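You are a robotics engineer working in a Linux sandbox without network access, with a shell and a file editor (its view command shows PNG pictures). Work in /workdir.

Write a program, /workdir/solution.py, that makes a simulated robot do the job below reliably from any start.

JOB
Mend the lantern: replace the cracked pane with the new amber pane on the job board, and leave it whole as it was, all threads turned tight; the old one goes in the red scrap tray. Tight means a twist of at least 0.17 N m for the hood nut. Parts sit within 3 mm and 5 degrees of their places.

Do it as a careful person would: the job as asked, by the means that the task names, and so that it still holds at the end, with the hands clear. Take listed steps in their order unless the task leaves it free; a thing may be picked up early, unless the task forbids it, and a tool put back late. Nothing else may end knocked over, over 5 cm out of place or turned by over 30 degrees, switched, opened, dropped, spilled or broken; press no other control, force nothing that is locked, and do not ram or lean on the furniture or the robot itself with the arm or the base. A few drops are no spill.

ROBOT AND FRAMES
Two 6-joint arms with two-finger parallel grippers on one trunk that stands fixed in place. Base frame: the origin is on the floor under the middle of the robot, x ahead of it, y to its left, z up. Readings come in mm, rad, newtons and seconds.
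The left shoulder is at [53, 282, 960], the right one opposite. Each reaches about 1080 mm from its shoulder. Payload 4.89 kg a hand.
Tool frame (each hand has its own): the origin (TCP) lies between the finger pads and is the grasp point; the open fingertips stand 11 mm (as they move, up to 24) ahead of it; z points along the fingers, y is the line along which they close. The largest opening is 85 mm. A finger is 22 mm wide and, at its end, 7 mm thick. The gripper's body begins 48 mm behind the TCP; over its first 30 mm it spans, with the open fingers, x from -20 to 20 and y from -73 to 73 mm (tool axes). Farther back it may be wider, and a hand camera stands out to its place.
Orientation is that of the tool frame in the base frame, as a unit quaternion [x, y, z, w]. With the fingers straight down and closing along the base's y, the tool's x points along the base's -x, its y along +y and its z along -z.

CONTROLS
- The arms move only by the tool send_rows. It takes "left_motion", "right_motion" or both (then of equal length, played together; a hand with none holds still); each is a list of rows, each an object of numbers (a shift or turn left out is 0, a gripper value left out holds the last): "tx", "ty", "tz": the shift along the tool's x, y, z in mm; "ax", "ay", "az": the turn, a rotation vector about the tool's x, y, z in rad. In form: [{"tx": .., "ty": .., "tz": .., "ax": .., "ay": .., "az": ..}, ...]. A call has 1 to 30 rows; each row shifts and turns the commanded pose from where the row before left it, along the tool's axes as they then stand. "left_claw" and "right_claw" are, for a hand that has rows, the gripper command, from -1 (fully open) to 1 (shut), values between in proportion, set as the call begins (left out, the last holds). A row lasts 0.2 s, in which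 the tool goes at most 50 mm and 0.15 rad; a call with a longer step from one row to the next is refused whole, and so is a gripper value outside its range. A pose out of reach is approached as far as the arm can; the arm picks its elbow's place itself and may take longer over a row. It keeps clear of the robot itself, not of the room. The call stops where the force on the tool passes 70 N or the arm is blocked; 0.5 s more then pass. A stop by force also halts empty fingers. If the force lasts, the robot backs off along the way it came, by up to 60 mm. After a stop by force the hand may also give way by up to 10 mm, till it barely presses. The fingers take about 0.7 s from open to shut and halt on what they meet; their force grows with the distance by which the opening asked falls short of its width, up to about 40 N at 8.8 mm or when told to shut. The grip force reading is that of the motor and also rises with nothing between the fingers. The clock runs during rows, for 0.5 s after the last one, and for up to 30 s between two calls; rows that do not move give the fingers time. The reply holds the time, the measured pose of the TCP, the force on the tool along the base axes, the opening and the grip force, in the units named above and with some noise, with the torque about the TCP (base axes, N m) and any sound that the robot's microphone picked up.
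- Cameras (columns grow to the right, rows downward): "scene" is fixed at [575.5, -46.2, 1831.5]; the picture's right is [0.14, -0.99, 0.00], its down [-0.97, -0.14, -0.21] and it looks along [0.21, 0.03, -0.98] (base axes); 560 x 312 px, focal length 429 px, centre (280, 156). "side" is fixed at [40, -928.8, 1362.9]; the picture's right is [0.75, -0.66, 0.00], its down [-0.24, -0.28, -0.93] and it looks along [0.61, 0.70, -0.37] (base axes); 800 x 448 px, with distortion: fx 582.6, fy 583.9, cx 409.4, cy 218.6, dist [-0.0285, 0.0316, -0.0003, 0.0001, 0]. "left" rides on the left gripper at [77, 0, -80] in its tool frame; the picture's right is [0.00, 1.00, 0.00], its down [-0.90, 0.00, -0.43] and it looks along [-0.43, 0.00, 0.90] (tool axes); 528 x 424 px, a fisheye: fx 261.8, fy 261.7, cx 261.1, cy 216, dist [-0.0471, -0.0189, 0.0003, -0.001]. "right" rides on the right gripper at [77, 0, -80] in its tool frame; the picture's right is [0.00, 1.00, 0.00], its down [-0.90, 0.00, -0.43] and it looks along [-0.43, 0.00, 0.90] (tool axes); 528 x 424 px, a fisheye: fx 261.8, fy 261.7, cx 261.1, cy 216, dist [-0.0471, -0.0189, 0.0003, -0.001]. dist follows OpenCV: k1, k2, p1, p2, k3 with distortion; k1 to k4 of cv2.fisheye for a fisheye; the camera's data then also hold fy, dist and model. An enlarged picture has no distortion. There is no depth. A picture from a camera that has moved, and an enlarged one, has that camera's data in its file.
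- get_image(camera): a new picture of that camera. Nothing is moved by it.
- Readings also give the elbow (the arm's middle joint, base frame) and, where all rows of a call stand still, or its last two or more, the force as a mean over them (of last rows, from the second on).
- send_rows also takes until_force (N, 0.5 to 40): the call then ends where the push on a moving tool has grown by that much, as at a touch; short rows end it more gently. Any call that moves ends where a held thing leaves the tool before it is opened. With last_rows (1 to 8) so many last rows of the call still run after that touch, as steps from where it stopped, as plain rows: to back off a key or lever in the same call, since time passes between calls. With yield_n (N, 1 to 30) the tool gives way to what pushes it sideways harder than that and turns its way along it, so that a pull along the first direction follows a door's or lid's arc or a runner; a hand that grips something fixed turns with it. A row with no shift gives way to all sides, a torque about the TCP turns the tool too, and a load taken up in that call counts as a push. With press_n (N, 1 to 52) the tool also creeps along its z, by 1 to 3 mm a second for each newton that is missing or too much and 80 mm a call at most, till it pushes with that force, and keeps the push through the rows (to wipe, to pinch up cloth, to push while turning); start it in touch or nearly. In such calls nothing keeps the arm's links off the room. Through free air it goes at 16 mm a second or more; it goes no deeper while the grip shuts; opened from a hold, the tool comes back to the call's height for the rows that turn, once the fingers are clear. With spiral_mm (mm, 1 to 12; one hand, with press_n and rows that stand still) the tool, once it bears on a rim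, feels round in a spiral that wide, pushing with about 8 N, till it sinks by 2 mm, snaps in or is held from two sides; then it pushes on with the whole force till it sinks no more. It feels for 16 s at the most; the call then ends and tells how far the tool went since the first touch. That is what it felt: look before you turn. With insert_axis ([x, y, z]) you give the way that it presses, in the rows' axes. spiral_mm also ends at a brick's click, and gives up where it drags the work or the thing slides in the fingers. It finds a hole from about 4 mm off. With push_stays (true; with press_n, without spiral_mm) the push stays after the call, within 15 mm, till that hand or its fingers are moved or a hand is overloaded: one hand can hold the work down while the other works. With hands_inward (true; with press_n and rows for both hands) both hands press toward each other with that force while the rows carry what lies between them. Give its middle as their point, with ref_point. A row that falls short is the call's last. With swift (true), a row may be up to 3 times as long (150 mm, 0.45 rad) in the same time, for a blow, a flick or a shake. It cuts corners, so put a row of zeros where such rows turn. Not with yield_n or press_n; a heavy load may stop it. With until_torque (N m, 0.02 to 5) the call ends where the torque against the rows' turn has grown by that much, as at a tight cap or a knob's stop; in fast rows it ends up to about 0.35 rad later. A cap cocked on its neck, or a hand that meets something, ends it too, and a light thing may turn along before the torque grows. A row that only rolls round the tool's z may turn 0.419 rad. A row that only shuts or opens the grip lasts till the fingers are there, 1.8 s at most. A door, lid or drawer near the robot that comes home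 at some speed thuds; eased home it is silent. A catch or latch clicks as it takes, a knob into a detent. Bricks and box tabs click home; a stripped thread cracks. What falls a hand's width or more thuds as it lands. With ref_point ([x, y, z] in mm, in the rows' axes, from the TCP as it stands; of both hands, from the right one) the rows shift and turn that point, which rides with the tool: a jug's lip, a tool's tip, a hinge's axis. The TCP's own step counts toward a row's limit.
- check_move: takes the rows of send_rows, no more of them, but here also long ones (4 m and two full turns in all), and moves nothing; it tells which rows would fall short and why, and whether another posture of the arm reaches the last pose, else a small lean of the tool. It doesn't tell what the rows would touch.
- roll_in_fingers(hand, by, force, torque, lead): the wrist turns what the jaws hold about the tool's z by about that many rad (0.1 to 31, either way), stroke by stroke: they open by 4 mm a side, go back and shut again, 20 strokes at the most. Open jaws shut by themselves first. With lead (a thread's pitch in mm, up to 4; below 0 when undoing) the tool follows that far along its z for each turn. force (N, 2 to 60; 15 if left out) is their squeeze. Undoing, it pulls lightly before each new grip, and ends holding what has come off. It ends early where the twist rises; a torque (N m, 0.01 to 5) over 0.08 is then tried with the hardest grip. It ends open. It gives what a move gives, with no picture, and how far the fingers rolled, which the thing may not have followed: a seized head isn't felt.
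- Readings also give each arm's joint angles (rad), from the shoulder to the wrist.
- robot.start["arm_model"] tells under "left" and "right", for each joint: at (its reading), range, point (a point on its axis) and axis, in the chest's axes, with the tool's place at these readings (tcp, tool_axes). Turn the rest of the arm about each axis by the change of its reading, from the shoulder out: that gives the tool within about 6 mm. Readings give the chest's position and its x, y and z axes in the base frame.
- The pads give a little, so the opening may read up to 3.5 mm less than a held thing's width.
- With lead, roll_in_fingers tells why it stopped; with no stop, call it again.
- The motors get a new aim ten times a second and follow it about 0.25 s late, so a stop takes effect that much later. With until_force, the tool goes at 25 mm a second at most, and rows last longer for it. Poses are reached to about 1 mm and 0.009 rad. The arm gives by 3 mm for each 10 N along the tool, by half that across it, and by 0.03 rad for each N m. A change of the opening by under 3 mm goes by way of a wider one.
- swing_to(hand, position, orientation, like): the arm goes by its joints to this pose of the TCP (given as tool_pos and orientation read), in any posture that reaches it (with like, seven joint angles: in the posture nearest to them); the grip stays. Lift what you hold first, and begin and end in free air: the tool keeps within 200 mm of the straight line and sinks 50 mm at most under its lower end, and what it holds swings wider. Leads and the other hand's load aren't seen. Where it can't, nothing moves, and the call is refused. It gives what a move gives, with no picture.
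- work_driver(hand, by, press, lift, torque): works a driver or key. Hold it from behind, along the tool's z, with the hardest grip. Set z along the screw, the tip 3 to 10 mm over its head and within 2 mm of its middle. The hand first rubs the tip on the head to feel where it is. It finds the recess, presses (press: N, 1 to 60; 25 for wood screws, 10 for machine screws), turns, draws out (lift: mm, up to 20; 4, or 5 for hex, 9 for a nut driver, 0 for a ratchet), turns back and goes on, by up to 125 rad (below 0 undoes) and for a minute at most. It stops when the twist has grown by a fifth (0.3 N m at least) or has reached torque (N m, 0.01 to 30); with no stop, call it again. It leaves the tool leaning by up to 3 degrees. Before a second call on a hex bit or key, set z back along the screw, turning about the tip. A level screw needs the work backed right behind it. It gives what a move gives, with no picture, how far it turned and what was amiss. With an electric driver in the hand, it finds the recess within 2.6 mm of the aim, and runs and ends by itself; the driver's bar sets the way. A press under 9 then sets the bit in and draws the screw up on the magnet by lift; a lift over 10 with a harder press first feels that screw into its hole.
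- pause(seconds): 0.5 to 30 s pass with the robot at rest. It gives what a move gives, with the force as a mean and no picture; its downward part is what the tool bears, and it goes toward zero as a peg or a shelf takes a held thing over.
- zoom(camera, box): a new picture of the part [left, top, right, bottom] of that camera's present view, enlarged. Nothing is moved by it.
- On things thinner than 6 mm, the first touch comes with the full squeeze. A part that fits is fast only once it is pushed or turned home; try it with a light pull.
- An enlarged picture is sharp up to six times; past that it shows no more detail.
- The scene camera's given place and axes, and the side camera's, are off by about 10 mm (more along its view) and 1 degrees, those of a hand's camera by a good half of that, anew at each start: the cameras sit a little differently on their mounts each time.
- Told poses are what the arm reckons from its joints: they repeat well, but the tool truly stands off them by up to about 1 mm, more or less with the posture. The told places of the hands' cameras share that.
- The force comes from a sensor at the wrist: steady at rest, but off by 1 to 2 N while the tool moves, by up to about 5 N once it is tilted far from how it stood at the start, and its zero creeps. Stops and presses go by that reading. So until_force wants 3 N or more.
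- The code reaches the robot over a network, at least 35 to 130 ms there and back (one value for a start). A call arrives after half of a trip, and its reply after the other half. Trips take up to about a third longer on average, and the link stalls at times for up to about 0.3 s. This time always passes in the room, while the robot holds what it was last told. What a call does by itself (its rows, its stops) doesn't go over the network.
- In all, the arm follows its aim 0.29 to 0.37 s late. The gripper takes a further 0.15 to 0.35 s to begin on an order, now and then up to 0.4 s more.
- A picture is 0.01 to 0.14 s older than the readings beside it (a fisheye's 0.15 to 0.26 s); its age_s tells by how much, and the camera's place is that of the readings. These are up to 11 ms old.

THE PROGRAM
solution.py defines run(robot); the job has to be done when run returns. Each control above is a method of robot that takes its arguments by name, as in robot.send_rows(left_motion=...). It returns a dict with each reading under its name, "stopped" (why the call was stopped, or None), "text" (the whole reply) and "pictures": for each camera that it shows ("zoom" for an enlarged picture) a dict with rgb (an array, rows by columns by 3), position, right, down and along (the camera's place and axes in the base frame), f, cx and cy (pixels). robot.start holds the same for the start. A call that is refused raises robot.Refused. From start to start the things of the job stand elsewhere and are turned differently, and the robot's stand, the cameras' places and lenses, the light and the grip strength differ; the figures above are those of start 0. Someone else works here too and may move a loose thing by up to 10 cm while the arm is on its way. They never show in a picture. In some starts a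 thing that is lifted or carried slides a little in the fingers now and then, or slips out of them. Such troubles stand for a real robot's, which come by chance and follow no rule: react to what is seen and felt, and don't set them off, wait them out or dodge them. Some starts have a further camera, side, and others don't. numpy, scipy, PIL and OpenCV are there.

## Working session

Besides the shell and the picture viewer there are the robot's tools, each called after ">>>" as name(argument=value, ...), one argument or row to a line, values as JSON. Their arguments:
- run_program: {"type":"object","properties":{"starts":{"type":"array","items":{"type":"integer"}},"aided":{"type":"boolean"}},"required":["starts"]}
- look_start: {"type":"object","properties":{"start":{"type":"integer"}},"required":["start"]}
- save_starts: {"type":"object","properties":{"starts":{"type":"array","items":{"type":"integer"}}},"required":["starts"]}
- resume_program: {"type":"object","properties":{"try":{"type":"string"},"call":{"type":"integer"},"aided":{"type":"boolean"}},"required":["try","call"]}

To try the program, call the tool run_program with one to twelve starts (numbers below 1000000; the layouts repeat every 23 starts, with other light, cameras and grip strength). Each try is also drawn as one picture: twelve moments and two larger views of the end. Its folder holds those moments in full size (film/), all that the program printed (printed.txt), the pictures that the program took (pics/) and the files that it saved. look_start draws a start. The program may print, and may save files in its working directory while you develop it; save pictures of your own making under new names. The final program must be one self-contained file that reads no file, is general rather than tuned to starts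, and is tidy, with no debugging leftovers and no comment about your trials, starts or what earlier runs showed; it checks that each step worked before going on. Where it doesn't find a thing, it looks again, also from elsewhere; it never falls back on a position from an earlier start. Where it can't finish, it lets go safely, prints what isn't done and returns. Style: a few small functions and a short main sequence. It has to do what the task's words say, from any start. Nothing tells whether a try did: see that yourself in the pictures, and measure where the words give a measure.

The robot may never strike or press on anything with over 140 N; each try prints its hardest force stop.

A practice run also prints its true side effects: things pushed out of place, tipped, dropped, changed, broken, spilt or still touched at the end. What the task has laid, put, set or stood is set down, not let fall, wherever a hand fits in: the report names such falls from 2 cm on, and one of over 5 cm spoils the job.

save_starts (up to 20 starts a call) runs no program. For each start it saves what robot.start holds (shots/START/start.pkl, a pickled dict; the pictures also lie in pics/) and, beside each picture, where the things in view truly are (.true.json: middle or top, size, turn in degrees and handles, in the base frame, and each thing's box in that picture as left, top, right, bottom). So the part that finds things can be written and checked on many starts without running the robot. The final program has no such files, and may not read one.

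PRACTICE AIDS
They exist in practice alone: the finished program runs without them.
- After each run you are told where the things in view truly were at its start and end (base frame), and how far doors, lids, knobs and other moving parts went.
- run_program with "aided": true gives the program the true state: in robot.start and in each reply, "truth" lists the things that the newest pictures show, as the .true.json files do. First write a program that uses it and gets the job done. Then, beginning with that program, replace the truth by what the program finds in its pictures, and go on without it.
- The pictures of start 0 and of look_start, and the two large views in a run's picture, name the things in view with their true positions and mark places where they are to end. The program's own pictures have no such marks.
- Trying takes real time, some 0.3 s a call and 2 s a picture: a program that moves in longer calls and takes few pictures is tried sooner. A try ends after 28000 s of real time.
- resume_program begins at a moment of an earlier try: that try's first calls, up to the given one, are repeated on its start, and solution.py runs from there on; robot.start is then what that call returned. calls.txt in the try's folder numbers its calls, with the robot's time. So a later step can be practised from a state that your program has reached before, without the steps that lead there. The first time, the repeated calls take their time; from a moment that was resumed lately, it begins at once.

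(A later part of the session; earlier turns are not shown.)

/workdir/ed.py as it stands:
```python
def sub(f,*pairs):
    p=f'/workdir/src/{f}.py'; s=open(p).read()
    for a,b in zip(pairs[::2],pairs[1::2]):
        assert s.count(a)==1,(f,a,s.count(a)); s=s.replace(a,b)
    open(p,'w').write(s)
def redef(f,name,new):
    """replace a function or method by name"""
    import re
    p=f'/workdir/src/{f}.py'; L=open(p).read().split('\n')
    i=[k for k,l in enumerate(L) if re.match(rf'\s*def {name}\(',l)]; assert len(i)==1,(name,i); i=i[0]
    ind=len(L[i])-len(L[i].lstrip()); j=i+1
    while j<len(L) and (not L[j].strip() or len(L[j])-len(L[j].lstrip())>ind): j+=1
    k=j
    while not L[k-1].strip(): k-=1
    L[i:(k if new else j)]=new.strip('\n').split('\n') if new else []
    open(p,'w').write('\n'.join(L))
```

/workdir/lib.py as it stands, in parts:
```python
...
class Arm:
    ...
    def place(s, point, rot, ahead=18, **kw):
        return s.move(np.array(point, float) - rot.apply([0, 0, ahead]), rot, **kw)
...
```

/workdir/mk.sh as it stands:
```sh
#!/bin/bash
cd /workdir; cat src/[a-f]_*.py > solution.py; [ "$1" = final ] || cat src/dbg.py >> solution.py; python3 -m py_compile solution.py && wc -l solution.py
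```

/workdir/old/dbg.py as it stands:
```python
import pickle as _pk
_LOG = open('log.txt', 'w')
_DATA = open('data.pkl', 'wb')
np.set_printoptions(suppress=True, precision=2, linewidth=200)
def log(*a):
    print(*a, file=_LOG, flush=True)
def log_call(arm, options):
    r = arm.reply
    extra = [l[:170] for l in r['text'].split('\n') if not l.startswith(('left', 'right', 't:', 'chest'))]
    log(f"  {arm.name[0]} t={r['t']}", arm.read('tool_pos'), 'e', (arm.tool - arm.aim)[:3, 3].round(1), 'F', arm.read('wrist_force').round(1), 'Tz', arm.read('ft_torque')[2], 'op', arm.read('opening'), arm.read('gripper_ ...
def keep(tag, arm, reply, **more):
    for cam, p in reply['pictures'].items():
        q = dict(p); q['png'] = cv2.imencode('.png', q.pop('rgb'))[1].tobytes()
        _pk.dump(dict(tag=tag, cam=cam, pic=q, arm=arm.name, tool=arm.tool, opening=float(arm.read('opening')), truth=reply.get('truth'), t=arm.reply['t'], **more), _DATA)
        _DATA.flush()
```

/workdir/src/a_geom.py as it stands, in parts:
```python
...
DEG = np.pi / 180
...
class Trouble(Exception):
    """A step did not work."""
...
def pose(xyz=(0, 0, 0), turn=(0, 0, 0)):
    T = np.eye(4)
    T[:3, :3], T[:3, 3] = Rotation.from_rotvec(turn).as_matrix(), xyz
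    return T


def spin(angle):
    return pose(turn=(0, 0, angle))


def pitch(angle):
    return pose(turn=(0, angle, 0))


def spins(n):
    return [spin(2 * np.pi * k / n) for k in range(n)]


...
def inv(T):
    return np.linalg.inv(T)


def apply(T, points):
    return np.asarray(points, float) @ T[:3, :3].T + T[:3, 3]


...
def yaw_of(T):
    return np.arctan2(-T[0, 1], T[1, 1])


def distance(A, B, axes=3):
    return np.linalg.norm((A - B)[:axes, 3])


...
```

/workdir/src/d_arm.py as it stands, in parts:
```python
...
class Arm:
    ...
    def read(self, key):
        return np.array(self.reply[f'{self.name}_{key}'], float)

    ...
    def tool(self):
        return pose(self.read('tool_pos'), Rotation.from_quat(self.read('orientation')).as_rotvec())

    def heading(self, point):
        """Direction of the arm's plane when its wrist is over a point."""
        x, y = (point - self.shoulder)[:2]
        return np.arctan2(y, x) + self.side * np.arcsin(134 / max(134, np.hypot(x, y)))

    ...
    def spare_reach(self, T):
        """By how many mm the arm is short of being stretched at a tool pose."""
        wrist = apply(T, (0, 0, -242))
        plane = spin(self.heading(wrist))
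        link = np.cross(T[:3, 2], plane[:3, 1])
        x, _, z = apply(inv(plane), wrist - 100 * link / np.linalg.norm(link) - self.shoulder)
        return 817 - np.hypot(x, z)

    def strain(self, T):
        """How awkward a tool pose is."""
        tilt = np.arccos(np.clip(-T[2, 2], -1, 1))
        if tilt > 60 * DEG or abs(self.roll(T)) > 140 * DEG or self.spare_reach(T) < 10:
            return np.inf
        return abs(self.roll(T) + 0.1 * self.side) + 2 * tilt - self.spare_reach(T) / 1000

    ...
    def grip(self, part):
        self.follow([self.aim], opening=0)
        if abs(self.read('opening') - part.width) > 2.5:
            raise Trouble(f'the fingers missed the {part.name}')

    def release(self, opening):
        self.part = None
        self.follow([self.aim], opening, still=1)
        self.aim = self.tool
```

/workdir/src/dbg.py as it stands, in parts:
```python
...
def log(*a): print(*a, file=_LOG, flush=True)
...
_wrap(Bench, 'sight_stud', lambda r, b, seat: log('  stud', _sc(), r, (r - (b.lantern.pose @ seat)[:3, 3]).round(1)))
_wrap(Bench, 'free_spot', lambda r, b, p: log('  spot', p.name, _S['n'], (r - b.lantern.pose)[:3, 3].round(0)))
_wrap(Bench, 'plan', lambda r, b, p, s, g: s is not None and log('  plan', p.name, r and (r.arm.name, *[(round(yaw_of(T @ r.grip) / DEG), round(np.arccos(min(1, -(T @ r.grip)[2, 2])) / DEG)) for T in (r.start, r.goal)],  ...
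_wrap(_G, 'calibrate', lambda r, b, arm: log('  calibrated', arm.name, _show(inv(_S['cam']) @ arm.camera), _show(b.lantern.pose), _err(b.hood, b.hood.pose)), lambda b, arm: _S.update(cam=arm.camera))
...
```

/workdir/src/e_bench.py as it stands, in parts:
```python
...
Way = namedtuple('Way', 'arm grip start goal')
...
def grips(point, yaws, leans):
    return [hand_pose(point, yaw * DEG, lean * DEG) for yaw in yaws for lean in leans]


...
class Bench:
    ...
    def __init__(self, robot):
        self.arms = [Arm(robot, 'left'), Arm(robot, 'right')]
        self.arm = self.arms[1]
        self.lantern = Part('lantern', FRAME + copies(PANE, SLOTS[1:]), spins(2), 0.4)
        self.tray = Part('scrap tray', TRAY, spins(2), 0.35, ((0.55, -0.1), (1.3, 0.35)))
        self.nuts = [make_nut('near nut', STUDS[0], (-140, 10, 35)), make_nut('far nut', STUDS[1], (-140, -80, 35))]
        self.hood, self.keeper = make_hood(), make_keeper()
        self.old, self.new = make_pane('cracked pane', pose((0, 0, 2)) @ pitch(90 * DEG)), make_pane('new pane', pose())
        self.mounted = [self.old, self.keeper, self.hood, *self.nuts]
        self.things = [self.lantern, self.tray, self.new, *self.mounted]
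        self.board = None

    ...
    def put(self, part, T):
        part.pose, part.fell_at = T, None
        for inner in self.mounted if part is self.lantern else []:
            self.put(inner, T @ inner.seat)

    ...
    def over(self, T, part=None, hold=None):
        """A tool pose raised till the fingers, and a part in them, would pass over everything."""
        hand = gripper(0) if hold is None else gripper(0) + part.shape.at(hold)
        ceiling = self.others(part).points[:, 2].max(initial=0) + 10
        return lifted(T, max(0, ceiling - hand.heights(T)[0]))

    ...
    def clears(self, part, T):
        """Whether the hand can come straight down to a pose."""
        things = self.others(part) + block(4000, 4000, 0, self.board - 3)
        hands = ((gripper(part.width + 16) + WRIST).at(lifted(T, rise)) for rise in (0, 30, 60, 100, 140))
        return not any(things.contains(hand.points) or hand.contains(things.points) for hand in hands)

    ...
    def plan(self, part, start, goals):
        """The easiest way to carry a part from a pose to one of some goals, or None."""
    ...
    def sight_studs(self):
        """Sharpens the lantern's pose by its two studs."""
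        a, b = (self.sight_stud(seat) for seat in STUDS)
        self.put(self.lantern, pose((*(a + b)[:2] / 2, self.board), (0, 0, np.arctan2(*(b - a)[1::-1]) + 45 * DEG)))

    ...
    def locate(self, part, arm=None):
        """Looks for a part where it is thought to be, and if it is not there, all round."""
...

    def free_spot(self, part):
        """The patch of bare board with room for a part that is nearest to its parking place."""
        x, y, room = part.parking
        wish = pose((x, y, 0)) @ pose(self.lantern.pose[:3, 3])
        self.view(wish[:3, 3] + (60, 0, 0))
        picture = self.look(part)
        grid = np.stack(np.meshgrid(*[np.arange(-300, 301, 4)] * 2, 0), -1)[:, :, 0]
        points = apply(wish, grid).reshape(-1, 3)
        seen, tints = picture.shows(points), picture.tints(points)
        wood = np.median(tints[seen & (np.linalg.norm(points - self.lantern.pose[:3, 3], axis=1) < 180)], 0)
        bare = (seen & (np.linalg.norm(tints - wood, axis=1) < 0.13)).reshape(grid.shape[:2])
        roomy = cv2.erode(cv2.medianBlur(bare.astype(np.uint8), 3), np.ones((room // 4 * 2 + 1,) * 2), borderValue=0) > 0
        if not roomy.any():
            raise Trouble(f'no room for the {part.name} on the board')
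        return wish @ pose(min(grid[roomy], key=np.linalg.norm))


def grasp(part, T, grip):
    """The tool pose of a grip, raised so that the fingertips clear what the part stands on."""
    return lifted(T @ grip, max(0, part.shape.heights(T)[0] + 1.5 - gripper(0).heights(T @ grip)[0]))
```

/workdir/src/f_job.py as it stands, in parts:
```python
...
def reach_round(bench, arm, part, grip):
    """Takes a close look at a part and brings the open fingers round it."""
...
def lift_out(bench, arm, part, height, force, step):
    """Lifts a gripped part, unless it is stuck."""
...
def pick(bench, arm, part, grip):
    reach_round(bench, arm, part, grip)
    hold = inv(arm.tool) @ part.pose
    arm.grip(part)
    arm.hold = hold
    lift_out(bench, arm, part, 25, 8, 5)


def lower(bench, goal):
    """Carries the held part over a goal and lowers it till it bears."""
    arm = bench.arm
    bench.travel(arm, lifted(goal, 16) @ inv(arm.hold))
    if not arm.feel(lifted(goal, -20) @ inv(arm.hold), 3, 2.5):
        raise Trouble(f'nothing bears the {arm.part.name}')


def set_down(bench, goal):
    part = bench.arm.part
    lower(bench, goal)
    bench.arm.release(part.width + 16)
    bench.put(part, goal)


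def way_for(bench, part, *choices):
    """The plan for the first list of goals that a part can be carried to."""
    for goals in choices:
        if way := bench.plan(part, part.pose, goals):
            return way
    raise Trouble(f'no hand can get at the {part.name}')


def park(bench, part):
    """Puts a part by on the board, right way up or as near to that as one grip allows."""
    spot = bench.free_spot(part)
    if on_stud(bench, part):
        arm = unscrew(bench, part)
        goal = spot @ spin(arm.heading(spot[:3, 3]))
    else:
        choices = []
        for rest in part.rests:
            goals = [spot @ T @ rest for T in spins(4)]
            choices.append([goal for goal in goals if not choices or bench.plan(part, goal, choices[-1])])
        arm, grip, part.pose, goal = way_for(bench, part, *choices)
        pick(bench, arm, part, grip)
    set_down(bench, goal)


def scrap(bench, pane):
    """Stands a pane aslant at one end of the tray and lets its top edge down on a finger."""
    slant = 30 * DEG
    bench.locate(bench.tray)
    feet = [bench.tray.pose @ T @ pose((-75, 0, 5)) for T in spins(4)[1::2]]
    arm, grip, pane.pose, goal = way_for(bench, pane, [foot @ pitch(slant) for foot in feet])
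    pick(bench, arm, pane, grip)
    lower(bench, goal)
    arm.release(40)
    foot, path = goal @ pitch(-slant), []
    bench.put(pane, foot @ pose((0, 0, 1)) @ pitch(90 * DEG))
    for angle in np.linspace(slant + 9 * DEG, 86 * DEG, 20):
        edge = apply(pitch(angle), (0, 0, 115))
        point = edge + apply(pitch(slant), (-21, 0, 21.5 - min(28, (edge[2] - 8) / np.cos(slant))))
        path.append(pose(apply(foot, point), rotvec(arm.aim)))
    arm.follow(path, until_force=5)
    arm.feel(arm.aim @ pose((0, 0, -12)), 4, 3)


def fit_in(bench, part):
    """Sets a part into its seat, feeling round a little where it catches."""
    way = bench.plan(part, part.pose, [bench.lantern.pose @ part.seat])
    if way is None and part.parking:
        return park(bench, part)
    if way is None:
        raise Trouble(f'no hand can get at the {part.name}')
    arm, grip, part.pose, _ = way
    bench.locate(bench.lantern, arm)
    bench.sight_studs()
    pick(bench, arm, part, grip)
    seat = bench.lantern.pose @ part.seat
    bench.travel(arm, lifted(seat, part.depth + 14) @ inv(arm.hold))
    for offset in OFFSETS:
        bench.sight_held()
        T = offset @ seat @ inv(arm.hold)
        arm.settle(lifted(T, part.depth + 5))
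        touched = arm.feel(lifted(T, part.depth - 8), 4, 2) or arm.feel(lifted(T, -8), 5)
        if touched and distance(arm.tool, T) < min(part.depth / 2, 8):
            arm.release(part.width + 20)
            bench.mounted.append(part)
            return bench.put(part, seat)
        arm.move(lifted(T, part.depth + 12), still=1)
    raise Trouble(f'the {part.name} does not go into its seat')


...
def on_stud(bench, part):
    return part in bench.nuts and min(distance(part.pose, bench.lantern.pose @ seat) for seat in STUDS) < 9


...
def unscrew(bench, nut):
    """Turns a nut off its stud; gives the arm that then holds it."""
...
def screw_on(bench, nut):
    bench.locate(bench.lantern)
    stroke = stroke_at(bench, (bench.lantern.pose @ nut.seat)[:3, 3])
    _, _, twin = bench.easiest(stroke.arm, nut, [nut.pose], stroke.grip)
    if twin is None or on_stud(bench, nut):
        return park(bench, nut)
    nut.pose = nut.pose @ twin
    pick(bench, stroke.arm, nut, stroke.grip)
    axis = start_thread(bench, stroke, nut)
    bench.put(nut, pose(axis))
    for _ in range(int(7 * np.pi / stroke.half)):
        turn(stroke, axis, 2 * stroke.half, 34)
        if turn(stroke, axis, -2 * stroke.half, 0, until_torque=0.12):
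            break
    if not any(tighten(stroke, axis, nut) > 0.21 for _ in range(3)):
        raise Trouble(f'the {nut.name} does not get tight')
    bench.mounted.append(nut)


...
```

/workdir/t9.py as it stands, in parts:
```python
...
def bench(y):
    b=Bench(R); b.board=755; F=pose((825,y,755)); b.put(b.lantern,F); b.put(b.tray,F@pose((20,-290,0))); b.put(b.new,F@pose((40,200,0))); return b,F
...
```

```bash
cd /workdir && cat > t10.py <<'EOF'
from t9 import *
b,F=bench(0); n=b.nuts[0]; b.mounted.remove(n); spot=F@pose((-140,10,0)); g=n.grips[-1]
for lab,P in (('inv',spot@n.rests[2]),('rim+y',spot@spin(np.pi/2)@n.rests[1]),('rim-y',spot@spin(-np.pi/2)@n.rests[1])):
    for arm in b.arms:
        w=sorted(((arm.strain(P@t@g),k) for k,t in enumerate(n.twins)))[0]; T=P@n.twins[w[1]]; tool=grasp(n,T,g)
        print(lab,arm.name,w,round(yaw_of(tool)/DEG),tool[:3,2],apply(tool,(0,0,18))-spot[:3,3],distance(tool,T@g),b.clears(n,tool),arm.spare_reach(tool),arm.spare_reach(b.over(tool,n,inv(g))))
EOF
python3 t10.py
```

```text
inv left (np.float64(0.9374155888223372), 2) -30 [ 0.5  -0.29 -0.82] [ 4.76 -2.75 13.3 ] 8.297829501946467 True 308.982013533188 283.4272864367881
inv right (np.float64(0.9260674944797288), 22) 30 [ 0.5   0.29 -0.82] [ 4.76  2.75 13.3 ] 8.297829501946467 True 297.1774038897472 272.23774018232666
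rim+y left (np.float64(2.9508187193782907), 12) -90 [ 0.    0.82 -0.57] [ 0.    0.   14.77] 8.071283149574128 False 20.96031467027774 -10.154632968595138
rim+y right (np.float64(3.7341923988965395), 12) -90 [ 0.    0.82 -0.57] [ 0.    0.   14.77] 8.071283149574128 False 264.3401202899935 249.1561037060061
rim-y left (np.float64(3.701431444441565), 12) 90 [ 0.   -0.82 -0.57] [ 0.   -0.   14.77] 8.071283149574128 True 271.8496804043572 254.946188068149
rim-y right (np.float64(2.95679308948353), 13) 90 [ 0.15 -0.82 -0.55] [ 1.42 -0.   16.86] 9.976721130266583 False 37.43555291185476 7.997014553927556
```

```bash
cd /workdir && python3 - <<'EOF'
from ed import *
sub('e_bench','''    def free_spot(self, part):
        """The patch of bare board with room for a part that is nearest to its parking place."""''','''    def free_spots(self, part):
        """Patches of bare board with room for a part, the nearest to its parking place first."""''',
"""        if not roomy.any():
            raise Trouble(f'no room for the {part.name} on the board')
        return wish @ pose(min(grid[roomy], key=np.linalg.norm))
""","""        spots = []
        for offset in sorted(grid[roomy], key=np.linalg.norm):
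            if len(spots) < 6 and all(np.linalg.norm(offset - spot) > 25 for spot in spots):
                spots.append(offset)
        if not spots:
            raise Trouble(f'no room for the {part.name} on the board')
        return [wish @ pose(spot) for spot in spots]
""","(-140, 10, 35)","(-130, 30, 32)","(-140, -80, 35)","(-115, -130, 32)")
redef('f_job','way_for','''
def way_to_park(bench, part, spots):
    """The plan to set a part down right way up, or else in a way from which it can be righted."""
    goals = None
    for rest in part.rests:
        places = [spot @ T @ rest for spot in spots for T in spins(4)]
        goals = places if goals is None else [T for T in places if bench.plan(part, T, goals)]
        if way := bench.plan(part, part.pose, goals[:4]) or bench.plan(part, part.pose, goals[4:]):
            return way
''')
redef('f_job','park','''
def park(bench, part):
    """Puts a part by on the board."""
    spots = bench.free_spots(part)
    if on_stud(bench, part):
        arm = unscrew(bench, part)
        set_down(bench, spots[0] @ spin(arm.heading(spots[0][:3, 3])))
    else:
        way = way_to_park(bench, part, spots)
        take(bench, part, way)
        set_down(bench, way.goal)
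''')
redef('f_job','pick','''
def take(bench, part, way):
    """Picks a part up as planned."""
    if way is None:
        raise Trouble(f'no hand can get at the {part.name}')
    arm, part.pose = way.arm, way.start
    reach_round(bench, arm, part, way.grip)
    arm.hold = inv(arm.tool) @ part.pose
    arm.grip(part)
    lift_out(bench, arm, part, 25, 8, 5)
''')
sub('f_job',"""    arm, grip, pane.pose, goal = way_for(bench, pane, [foot @ pitch(slant) for foot in feet])
    pick(bench, arm, pane, grip)
    lower(bench, goal)
    arm.release(40)
    foot, path = goal @ pitch(-slant), []
""","""    way = bench.plan(pane, pane.pose, [foot @ pitch(slant) for foot in feet])
    take(bench, pane, way)
    lower(bench, way.goal)
    arm, foot, path = way.arm, way.goal @ pitch(-slant), []
    arm.release(40)
""","""    if way is None:
        raise Trouble(f'no hand can get at the {part.name}')
    arm, grip, part.pose, _ = way
    bench.locate(bench.lantern, arm)
    bench.sight_studs()
    pick(bench, arm, part, grip)
    seat = bench.lantern.pose @ part.seat
""","""    bench.locate(bench.lantern, way and way.arm)
    bench.sight_studs()
    take(bench, part, way)
    arm, seat = way.arm, bench.lantern.pose @ part.seat
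""","""    nut.pose = nut.pose @ twin
    pick(bench, stroke.arm, nut, stroke.grip)
""","""    take(bench, nut, Way(stroke.arm, stroke.grip, nut.pose @ twin, None))
""")
s=open('src/dbg.py').read()
s=s.replace("'free_spot', lambda r, b, p: log('  spot', p.name, _S['n'], (r - b","'free_spots', lambda r, b, p: log('  spot', p.name, _S['n'], (r[0] - b").replace("s is not None and log","s is p.pose and log")
open('src/dbg.py','w').write(s)
EOF
cat > t10.py <<'EOF'
from t9 import *
for y in (-50,100):
  for k in (0,1):
    b,F=bench(y); n=b.nuts[k]; b.mounted.remove(n); x0,y0,_=n.parking
    spots=[F@pose((x0+dx,y0+dy,0)) for dx,dy in ((0,0),(-28,0),(0,28),(0,-28),(28,0),(-24,24))]
    for at,a in (((-100,70),0),((-90,-100),1),((30,-120),2)):
      for rest in n.rests[1:]:
        b.put(n,F@pose((*at,0),(0,0,a))@rest); L=f'{y} {k} {at}'; t=time.time()
        for it in range(4):
            r=way_to_park(b,n,spots)
            if not r: L+=' none'; break
            L+=f" | {r.arm.name[0]} {[(round(yaw_of(T@r.grip)/DEG),round(np.arccos(min(1,-(T@r.grip)[2,2]))/DEG)) for T in (r.start,r.goal)]} {r.goal[:3,2].round()}"; b.put(n,r.goal)
            if r.goal[2,2]>0.9: break
        print(L,f'{time.time()-t:.0f}s')
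EOF
python3 t10.py; ./mk.sh
```

```text
-50 0 (-100, 70) none 17s
-50 0 (-100, 70) | r [(30, 35), (-90, 55)] [0. 1. 0.] | l [(90, 55), (-30, 35)] [0. 0. 1.] 15s
-50 0 (-90, -100) | r [(-123, 55), (-90, 55)] [0. 1. 0.] | l [(90, 55), (-30, 35)] [0. 0. 1.] 15s
-50 0 (-90, -100) | r [(12, 35), (-90, 55)] [0. 1. 0.] | l [(90, 55), (-30, 35)] [0. 0. 1.] 15s
-50 0 (30, -120) | r [(115, 15), (90, 0)] [0. 1. 0.] | l [(90, 55), (-30, 35)] [0. 0. 1.] 14s
-50 0 (30, -120) | r [(70, 35), (-90, 55)] [0. 1. 0.] | l [(90, 55), (-30, 35)] [0. 0. 1.] 14s
-50 1 (-100, 70) none 18s
-50 1 (-100, 70) | r [(30, 35), (-90, 55)] [0. 1. 0.] | r [(90, 55), (15, 35)] [0. 0. 1.] 16s
-50 1 (-90, -100) | r [(-123, 55), (-90, 55)] [0. 1. 0.] | r [(90, 55), (15, 35)] [0. 0. 1.] 16s
-50 1 (-90, -100) | r [(12, 35), (-90, 55)] [0. 1. 0.] | r [(90, 55), (15, 35)] [0. 0. 1.] 16s
-50 1 (30, -120) | r [(115, 15), (90, 0)] [0. 1. 0.] | r [(90, 55), (15, 35)] [0. 0. 1.] 16s
-50 1 (30, -120) | r [(70, 35), (-90, 55)] [0. 1. 0.] | r [(90, 55), (15, 35)] [0. 0. 1.] 16s
100 0 (-100, 70) none 16s
100 0 (-100, 70) | l [(-15, 35), (-90, 55)] [0. 1. 0.] | l [(90, 55), (-15, 35)] [0. 0. 1.] 13s
100 0 (-90, -100) | l [(-123, 55), (-90, 55)] [0. 1. 0.] | l [(90, 55), (-15, 35)] [0. 0. 1.] 13s
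100 0 (-90, -100) | l [(-18, 35), (-90, 55)] [0. 1. 0.] | l [(90, 55), (-15, 35)] [0. 0. 1.] 14s
100 0 (30, -120) | r [(115, 15), (90, 0)] [0. 1. 0.] | l [(90, 55), (-15, 35)] [0. 0. 1.] 14s
100 0 (30, -120) | r [(70, 35), (-90, 55)] [0. 1. 0.] | l [(90, 55), (-15, 35)] [0. 0. 1.] 13s
100 1 (-100, 70) none 19s
100 1 (-100, 70) | r [(30, 35), (-90, 55)] [0. 1. 0.] | l [(90, 55), (-30, 35)] [0. 0. 1.] 16s
100 1 (-90, -100) | l [(-123, 55), (90, 55)] [-0. -1.  0.] | r [(-90, 55), (30, 35)] [0. 0. 1.] 16s
100 1 (-90, -100) | r [(27, 35), (-90, 55)] [0. 1. 0.] | l [(90, 55), (-30, 35)] [0. 0. 1.] 16s
100 1 (30, -120) | r [(115, 15), (90, 0)] [0. 1. 0.] | l [(90, 55), (-30, 35)] [0. 0. 1.] 17s
100 1 (30, -120) | r [(70, 35), (-90, 55)] [0. 1. 0.] | l [(90, 55), (-30, 35)] [0. 0. 1.] 17s
1120 solution.py
```

```bash
cd /workdir; ls; cat mk.sh; wc -l src/*.py; ./mk.sh; cat src/a_geom.py src/b_shapes.py
```

```text
__pycache__
ds.py
e1.py
e10.py
e11.py
e2.py
e3.py
e4.py
e5.py
e6.py
e7.py
e8.py
e9.py
ed.py
lib.py
mk.sh
mont.py
old
pics
runs
shots
solution.py
src
start0
summ.py
t1.py
t10.py
t2.py
t3.py
t4.py
t5.py
t6.py
t7.py
t8.py
t9.py
v
vt.py
#!/bin/bash
cd /workdir; cat src/[a-f]_*.py > solution.py; [ "$1" = final ] || cat src/dbg.py >> solution.py; python3 -m py_compile solution.py && wc -l solution.py
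   82 src/a_geom.py
   95 src/b_shapes.py
  132 src/c_vision.py
  109 src/d_arm.py
   67 src/dbg.py
  263 src/e_bench.py
  372 src/f_job.py
 1120 total
1120 solution.py
"""Mends the lantern: takes it apart, swaps the cracked pane for the new one and screws it together again.

Poses are 4 x 4 matrices in mm. Things are found by fitting their edges to the pictures of the hand cameras.
"""
from collections import namedtuple
from dataclasses import dataclass
from functools import cache

import cv2
import numpy as np
from scipy.optimize import least_squares
from scipy.spatial.transform import Rotation

DEG = np.pi / 180
GRIP_AHEAD = 18.0


class Trouble(Exception):
    """A step did not work."""


# ---------------------------------------------------------------- poses

def pose(xyz=(0, 0, 0), turn=(0, 0, 0)):
    T = np.eye(4)
    T[:3, :3], T[:3, 3] = Rotation.from_rotvec(turn).as_matrix(), xyz
    return T


def spin(angle):
    return pose(turn=(0, 0, angle))


def pitch(angle):
    return pose(turn=(0, angle, 0))


def spins(n):
    return [spin(2 * np.pi * k / n) for k in range(n)]


def lifted(T, height):
    return pose((0, 0, height)) @ T


def inv(T):
    return np.linalg.inv(T)


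def apply(T, points):
    return np.asarray(points, float) @ T[:3, :3].T + T[:3, 3]


def rotvec(T):
    return Rotation.from_matrix(T[:3, :3]).as_rotvec()


def yaw_of(T):
    return np.arctan2(-T[0, 1], T[1, 1])


def distance(A, B, axes=3):
    return np.linalg.norm((A - B)[:axes, 3])


def hand_pose(point, yaw, lean=0.0):
    """Tool pose with the fingers' ends at a point, leaning about the line along which they close."""
    return pose(point, (0, 0, yaw)) @ pitch(np.pi - lean) @ pose((0, 0, -GRIP_AHEAD))


def line(start, end, step):
    shift, turn = (end - start)[:3, 3], rotvec(inv(start) @ end)
    n = int(max(np.linalg.norm(shift) / step, np.linalg.norm(turn) / 0.14)) + 1
    return [pose(shift * k / n) @ start @ pose(turn=turn * k / n) for k in range(1, n + 1)]


def arc(start, centre, angle, rise=0.0, step=0.28):
    """Poses that turn about the upright axis through a point."""
    n = int(abs(angle) / step) + 1
    return [pose(centre + (0, 0, rise * k / n), (0, 0, angle * k / n)) @ pose(-centre) @ start for k in range(1, n + 1)]


# ---------------------------------------------------------------- shapes

class Shape:
    """Edges (rows of point and direction) and convex solids (rows of planes) of a rigid thing."""

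    def __init__(self, edges=(), solids=()):
        self.edges, self.solids = np.reshape(edges, (-1, 2, 3)), list(solids)
        self.points = self.edges[:, 0]

    def __add__(self, other):
        return Shape(np.concatenate([self.edges, other.edges]), self.solids + other.solids)

    def at(self, T):
        edges = self.edges @ T[:3, :3].T + [T[:3, 3], (0, 0, 0)]
        return Shape(edges, [planes @ inv(T) for planes in self.solids])

    def contains(self, points):
        return any((points @ planes[:, :3].T + planes[:, 3]).max(1).min() < 0 for planes in self.solids)

    def heights(self, T):
        z = apply(T, self.points)[:, 2]
        return z.min(), z.max()

    def hides(self, eye, points):
        """Which points lie behind a solid, seen from the eye."""
        hidden = np.zeros(len(points), bool)
        for planes in self.solids:
            depth, slope = points @ planes[:, :3].T + planes[:, 3] + 0.15, (eye - points) @ planes[:, :3].T
            cut = -depth / np.where(slope == 0, 1e-9, slope)
            hidden |= np.where(slope < 0, cut, 0).max(1, initial=0) < np.where(slope < 0, 1, cut).min(1, initial=1)
        return hidden


def segment(a, b, step=4.0):
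    span = np.subtract(b, a)
    n = max(2, int(np.linalg.norm(span) / step))
    return Shape([(a + span * (k + 0.5) / n, span / np.linalg.norm(span)) for k in range(n)])


def outline(dx, dy, z):
    corners = [(dx / 2, dy / 2, z), (-dx / 2, dy / 2, z), (-dx / 2, -dy / 2, z), (dx / 2, -dy / 2, z)]
    return sum((segment(corners[k - 1], corners[k]) for k in range(4)), Shape())


def circle(r, z, n=24):
    return Shape([(apply(T, (r, 0, z)), T[:3, 1]) for T in spins(n)])


def block(dx, dy, low, high):
    return Shape(solids=[np.array([(1, 0, 0, -dx / 2), (-1, 0, 0, -dx / 2), (0, 1, 0, -dy / 2), (0, -1, 0, -dy / 2),
                                   (0, 0, -1, low), (0, 0, 1, -high)], float)])


def box(dx, dy, low, high):
    uprights = (segment((x, y, low), (x, y, high)) for x in (-dx / 2, dx / 2) for y in (-dy / 2, dy / 2))
    return sum(uprights, block(dx, dy, low, high) + outline(dx, dy, low) + outline(dx, dy, high))


def cylinder(r, low, high, n=24):
    planes = [(*T[:3, 0], -r) for T in spins(n)] + [(0, 0, -1, low), (0, 0, 1, -high)]
    return circle(r, low, n) + circle(r, high, n) + Shape(solids=[np.array(planes)])


def copies(shape, poses):
    return sum((shape.at(T) for T in poses), Shape())


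def stud(eye):
    """A stud's tip and flanks as seen from an eye; the origin is where its nut sits."""
    flanks = copies(segment((0, 3, -13), (0, 3, 3.5), 0.7), spins(2)).at(spin(np.arctan2(eye[1], eye[0])))
    return circle(1.8, 5) + circle(3, 3.8) + flanks


@cache
def gripper(opening):
    finger = box(24, 13, -25, 24).at(pose((0, opening / 2 + 5.5, 0))) + box(42, 40, -50, -14).at(pose((0, opening / 2 + 20, 0)))
    return copies(finger, spins(2)) + box(44, 150, -80, -48)


WRIST = box(96, 96, -260, -80) + box(64, 60, -115, -60).at(pose((74, 0, 0)))
STUDS = [pose((-50, 50, 146)), pose((50, -50, 146))]
SLOTS = [T @ pose((-50, 0, 16)) for T in spins(4)]
HOLES = [lifted(T, -146) for T in STUDS]
NUT = cylinder(12.2, 4, 14) + cylinder(7, 0, 4, 16) + circle(3.3, 14, 16) + circle(3.3, 0, 16)
HOOD = box(132, 132, 0, 4) + block(44, 44, 4, 20) + cylinder(12, 38, 52) + copies(circle(4, 4, 16), HOLES)
KEEPER = (copies(block(20, 120, 0, 10).at(pose((50, 0, 0))), spins(4))
          + copies(outline(120, 120, 0) + outline(80, 80, 0) + copies(circle(3.8, 0, 16), HOLES), [pose(), pose((0, 0, 10))]))
PANE = box(4, 88, 0, 115)
TRAY = outline(150, 170, 30) + outline(142, 162, 30) + block(150, 170, 0, 4)
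POST = sum((segment((x, y, 16), (x, y, 132)) for x, y in ((5, 5), (5, -10), (-5, -10), (-10, -5), (-10, 5))),
           block(15, 15, 16, 132).at(pose((-2.5, -2.5, 0))))
FRAME = block(130, 130, 0, 16) + outline(130, 130, 8) + copies(POST.at(pose((50, 50, 0))), spins(4))
CLOSED = HOOD.at(pose((0, 0, 142))) + copies(NUT, STUDS)
```

```bash
cd /workdir; cat src/c_vision.py src/d_arm.py
```

```text
# ---------------------------------------------------------------- pictures and fitting

Match = namedtuple('Match', 'points pixels normals weights score')


def project(lens, camera, points):
    """Pixels as complex numbers: column + row * 1j."""
    p = apply(inv(camera), points)
    ray = (p[..., 0] + 1j * p[..., 1]) / np.maximum(p[..., 2], 1)
    if lens.get('model') == 'fisheye':
        angle = np.minimum(np.arctan(abs(ray)), 1.3)
        ray *= angle * np.polyval([*lens['dist'][::-1], 1], angle ** 2) / (abs(ray) + 1e-12)
    return ray * lens['f'] + lens['cx'] + 1j * lens['cy'] - (0.5 + 0.5j)


def sample(image, at):
    return cv2.remap(image, at.real.astype(np.float32), at.imag.astype(np.float32), cv2.INTER_LINEAR)


def across(field, at, normal):
    """Strength of the edges that run square to a normal."""
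    e, twice = sample(field, at), normal * normal
    return e[..., 0] * twice.real + e[..., 1] * twice.imag


def best(fits):
    return max(fits, key=lambda fit: fit[1])


class Picture:
    """A picture, the pose of its camera, and the shapes that stand in its view."""

    def __init__(self, lens, camera, cover):
        self.lens, self.camera, self.eye, self.cover = lens, camera, camera[:3, 3], cover
        self.colours = np.log(cv2.GaussianBlur(lens['rgb'].astype(np.float32), (0, 0), 0.8) + 15)
        dy, dx = np.gradient(self.colours, axis=(0, 1))
        self.edges = np.dstack([(dx * dx - dy * dy).sum(2), (2 * dx * dy).sum(2)])

    def project(self, points):
        return project(self.lens, self.camera, points)

    def scale(self, points):
        return self.lens['f'] / np.linalg.norm(points - self.eye, axis=-1)

    def shows(self, points):
        rows, columns = self.edges.shape[:2]
        off = self.project(points) - (columns + 1j * rows) / 2
        sideways = abs(off) if self.lens.get('model') == 'fisheye' else abs(off.real)
        return (sideways < columns / 2 - 5) & (abs(off.imag) < rows / 2 - 5) & ~self.cover.hides(self.eye, points)

    def tints(self, points):
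        """Logarithms of red over green and of green over blue."""
        return -np.diff(sample(self.colours, self.project(np.reshape(points, (-1, 1, 3)))))[:, 0]

    def keep_tint(self, low, high):
        self.edges *= cv2.dilate(cv2.inRange(-np.diff(self.colours), low, high), np.ones((7, 7)))[..., None] > 0

    def blot_out_cover(self):
        """Wipes out the edges that known things account for."""
        edges = self.cover.edges[self.shows(self.cover.points)]
        ends = self.project(edges[:, :1] + edges[:, 1:] * [[-2], [2]])
        for (a, b), scale in zip(ends, self.scale(edges[:, 0])):
            cv2.line(self.edges, (round(a.real), round(a.imag)), (round(b.real), round(b.imag)), (0, 0), int(3 + 2 * scale))

    def lines(self, edges, shift=0):
        """Pixels of edge points, and the edges' normals in the picture."""
        at = self.project(edges[:, 0] + shift)
        along = self.project(edges[:, 0] + edges[:, 1] + shift) - at
        return at, 1j * along / (abs(along) + 1e-9)

    def match(self, shape, reach):
        """For the visible edge points: the nearest clear edge in the picture and how well it agrees (0 to 1)."""
        own = shape.edges[~shape.hides(self.eye, shape.points)]
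        edges = own[self.shows(own[:, 0])]
        if len(edges) < 8:
            return None
        at, normal = self.lines(edges)
        scale = self.scale(edges[:, 0])
        width = np.maximum(reach * scale, 0.8)[:, None]
        offsets = np.arange(-np.ceil(2.5 * width.max()) - 1, np.ceil(2.5 * width.max()) + 1.1, 0.5)
        strength = np.sqrt(np.maximum(across(self.edges, at[:, None] + normal[:, None] * offsets, normal[:, None]), 0))
        before, here, after = strength[:, :-4], strength[:, 2:-2], strength[:, 4:]
        peak = offsets[2:-2] + 0.5 * (after - before) / np.maximum(2 * here - before - after, 1e-6)
        is_peak = (here >= strength[:, 1:-3]) & (here >= strength[:, 3:-1]) & (here > np.maximum(before, after))
        agree = is_peak * here ** 2 / (here ** 2 + 0.04 ** 2) * np.exp(-0.5 * (peak / width) ** 2)
        best = np.arange(len(at)), agree.argmax(1)
        return Match(edges[:, 0], at + normal * peak[best], normal / scale, agree[best],
                     agree[best].sum() / max(len(edges), 0.6 * len(own)))

    def fit(self, shape, guess, doubt, axes=None, reaches=(3, 2, 1.4, 1, 0.7, 0.5, 0.35, 0.35)):
        """The pose near a guess that lays a shape's edges on the picture's, and its score.

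        The doubt in the guess is three shifts and three turns, along and about the base's axes or given ones.
        """
        axes = pose(guess[:3, 3]) if axes is None else axes

        def moved(x):
            return axes @ pose(*(x * doubt).reshape(2, 3)) @ inv(axes) @ guess

        def errors(x):
            return ((self.project(apply(moved(x), points)) - found.pixels) * found.normals.conj()).real * weights

        x = np.zeros(6)
        for reach in reaches:
            found = self.match(shape.at(moved(x)), reach)
            if found is None:
                return guess, 0.0
            points, weights = apply(inv(moved(x)), found.points), np.sqrt(found.weights) / (2 * reach)
            error = errors(x)
            slopes = np.array([errors(x + step) - error for step in 0.01 * np.eye(6)]) / 0.01
            x -= np.linalg.solve(slopes @ slopes.T + np.eye(6), slopes @ error + x)
        return moved(x), found.score

    def search(self, shape, guess, extent, turns, step):
        """The poses, shifted and turned on the level from a guess, whose edges agree best with the picture."""
        xs, ys = (np.arange(-(e // step), e // step + 1) * step for e in extent)
        shifts = np.stack(np.meshgrid(xs, ys, 0, indexing='ij'), -1).reshape(-1, 1, 3)
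        field = self.edges / (np.linalg.norm(self.edges, axis=2, keepdims=True) + 0.05 ** 2)
        field = cv2.GaussianBlur(field, (0, 0), 0.35 * step * self.scale(guess[:3, 3]))
        poses = [pose(guess[:3, 3], (0, 0, a)) @ pose(-guess[:3, 3]) @ guess for a in turns]
        scores = []
        for T in poses:
            placed = shape.at(T)
            edges = placed.edges[~placed.hides(self.eye, placed.points)]
            edges = edges[::len(edges) // 80 + 1]
            scores.append(np.concatenate([across(field, *self.lines(edges, some)).mean(1)
                                          for some in np.array_split(shifts, len(shifts) // 2000 + 1)]))
        turn, best = np.argmax(scores, 0), np.max(scores, 0).reshape(len(xs), len(ys))
        peaks = np.flatnonzero(best == cv2.dilate(best, np.ones((5, 5))))
        return [pose(shifts[k, 0]) @ poses[turn[k]] for k in peaks[np.argsort(-best.flat[peaks])[:4]]]


# ---------------------------------------------------------------- the arms

class Arm:
    """One arm, its camera (pose in the tool), and the part it holds (hold: pose in the tool)."""

    def __init__(self, robot, name):
        self.robot, self.name, self.reply = robot, name, robot.start
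        self.side = 1 if name == 'left' else -1
        self.shoulder = np.add(robot.start['chest position'], (60, 420 * self.side, 0))
        self.lens = robot.start['pictures'][name]
        axes = Rotation.from_matrix(np.column_stack([self.lens[key] for key in ('right', 'down', 'along')]))
        self.camera = inv(self.tool) @ pose(self.lens['position'], axes.as_rotvec())
        self.aim = self.tool
        self.part = self.hold = None

    def read(self, key):
        return np.array(self.reply[f'{self.name}_{key}'], float)

    @property
    def tool(self):
        return pose(self.read('tool_pos'), Rotation.from_quat(self.read('orientation')).as_rotvec())

    def heading(self, point):
        """Direction of the arm's plane when its wrist is over a point."""
        x, y = (point - self.shoulder)[:2]
        return np.arctan2(y, x) + self.side * np.arcsin(134 / max(134, np.hypot(x, y)))

    def roll(self, T):
        return yaw_of(spin(-self.heading(T[:3, 3])) @ T)

    def spare_reach(self, T):
        """By how many mm the arm is short of being stretched at a tool pose."""
        wrist = apply(T, (0, 0, -242))
        plane = spin(self.heading(wrist))
        link = np.cross(T[:3, 2], plane[:3, 1])
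        x, _, z = apply(inv(plane), wrist - 100 * link / np.linalg.norm(link) - self.shoulder)
        return 817 - np.hypot(x, z)

    def strain(self, T):
        """How awkward a tool pose is."""
        tilt = np.arccos(np.clip(-T[2, 2], -1, 1))
        if tilt > 60 * DEG or abs(self.roll(T)) > 140 * DEG or self.spare_reach(T) < 10:
            return np.inf
        return abs(self.roll(T) + 0.1 * self.side) + 2 * tilt - self.spare_reach(T) / 1000

    def picture(self, points=None, margin=0):
        """The camera's whole view, or enlarged about some points with a margin in mm."""
        if points is None:
            return self.robot.get_image(camera=self.name)['pictures'][self.name]
        around = points[:, None] + margin * np.vstack([np.eye(3), -np.eye(3)])
        at = project(self.lens, self.tool @ self.camera, around)
        size = np.array(self.lens['rgb'].shape[1::-1])
        low = np.clip((at.real.min(), at.imag.min()), (40, 0), size - (80, 40))
        high = np.clip((at.real.max(), at.imag.max()), low + 40, size - (40, 0))
        return self.robot.zoom(camera=self.name, box=[int(edge) for edge in (*low, *high)])['pictures']['zoom']

    def row_to(self, T):
        step = inv(self.aim) @ T
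        shift, turn = step[:3, 3].round(1), rotvec(step).round(3)
        if abs(shift).max() < 0.15 and abs(turn).max() < 0.0015:
            shift, turn = np.zeros(3), np.zeros(3)
        self.aim = self.aim @ pose(shift, turn)
        return dict(zip(('tx', 'ty', 'tz', 'ax', 'ay', 'az'), map(float, (*shift, *turn))))

    def follow(self, poses, opening=None, still=0, **options):
        """Goes through tool poses; tells whether the robot stopped on the way."""
        poses = poses + poses[-1:] * still
        if opening is not None:
            options[f'{self.name}_claw'] = 1 - opening / 42.5
        for first in range(0, len(poses), 30):
            rows = [self.row_to(T) for T in poses[first:first + 30]]
            self.reply = self.robot.send_rows(**{f'{self.name}_motion': rows}, **options)
            if self.reply['stopped']:
                self.aim = self.tool
                break
        if self.part and self.read('opening') < self.part.width / 2:
            part, self.part = self.part, None
            part.fell_at = self.tool
            raise Trouble(f'the {part.name} slipped out of the fingers')
        return bool(self.reply['stopped'])

    def move(self, *corners, **options):
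        step = 25 if self.part else 45
        poses = [T for a, b in zip((self.aim, *corners), corners) for T in line(a, b, step) + [b]]
        if self.follow(poses, **options):
            raise Trouble(f'the {self.name} arm was stopped: {self.reply["stopped"]}')

    def settle(self, T, **options):
        """Goes to a pose in free air, and once more by what it missed it."""
        self.move(T, still=1, **options)
        if distance(self.tool, T) > 0.5:
            self.aim = self.tool
            self.move(T, still=1)

    def feel(self, T, force=4, step=5):
        """Goes slowly to a pose; tells whether the hand met something."""
        return self.follow(line(self.aim, T, step), until_force=force)

    def grip(self, part):
        self.follow([self.aim], opening=0)
        if abs(self.read('opening') - part.width) > 2.5:
            raise Trouble(f'the fingers missed the {part.name}')

    def release(self, opening):
        self.part = None
        self.follow([self.aim], opening, still=1)
        self.aim = self.tool
```

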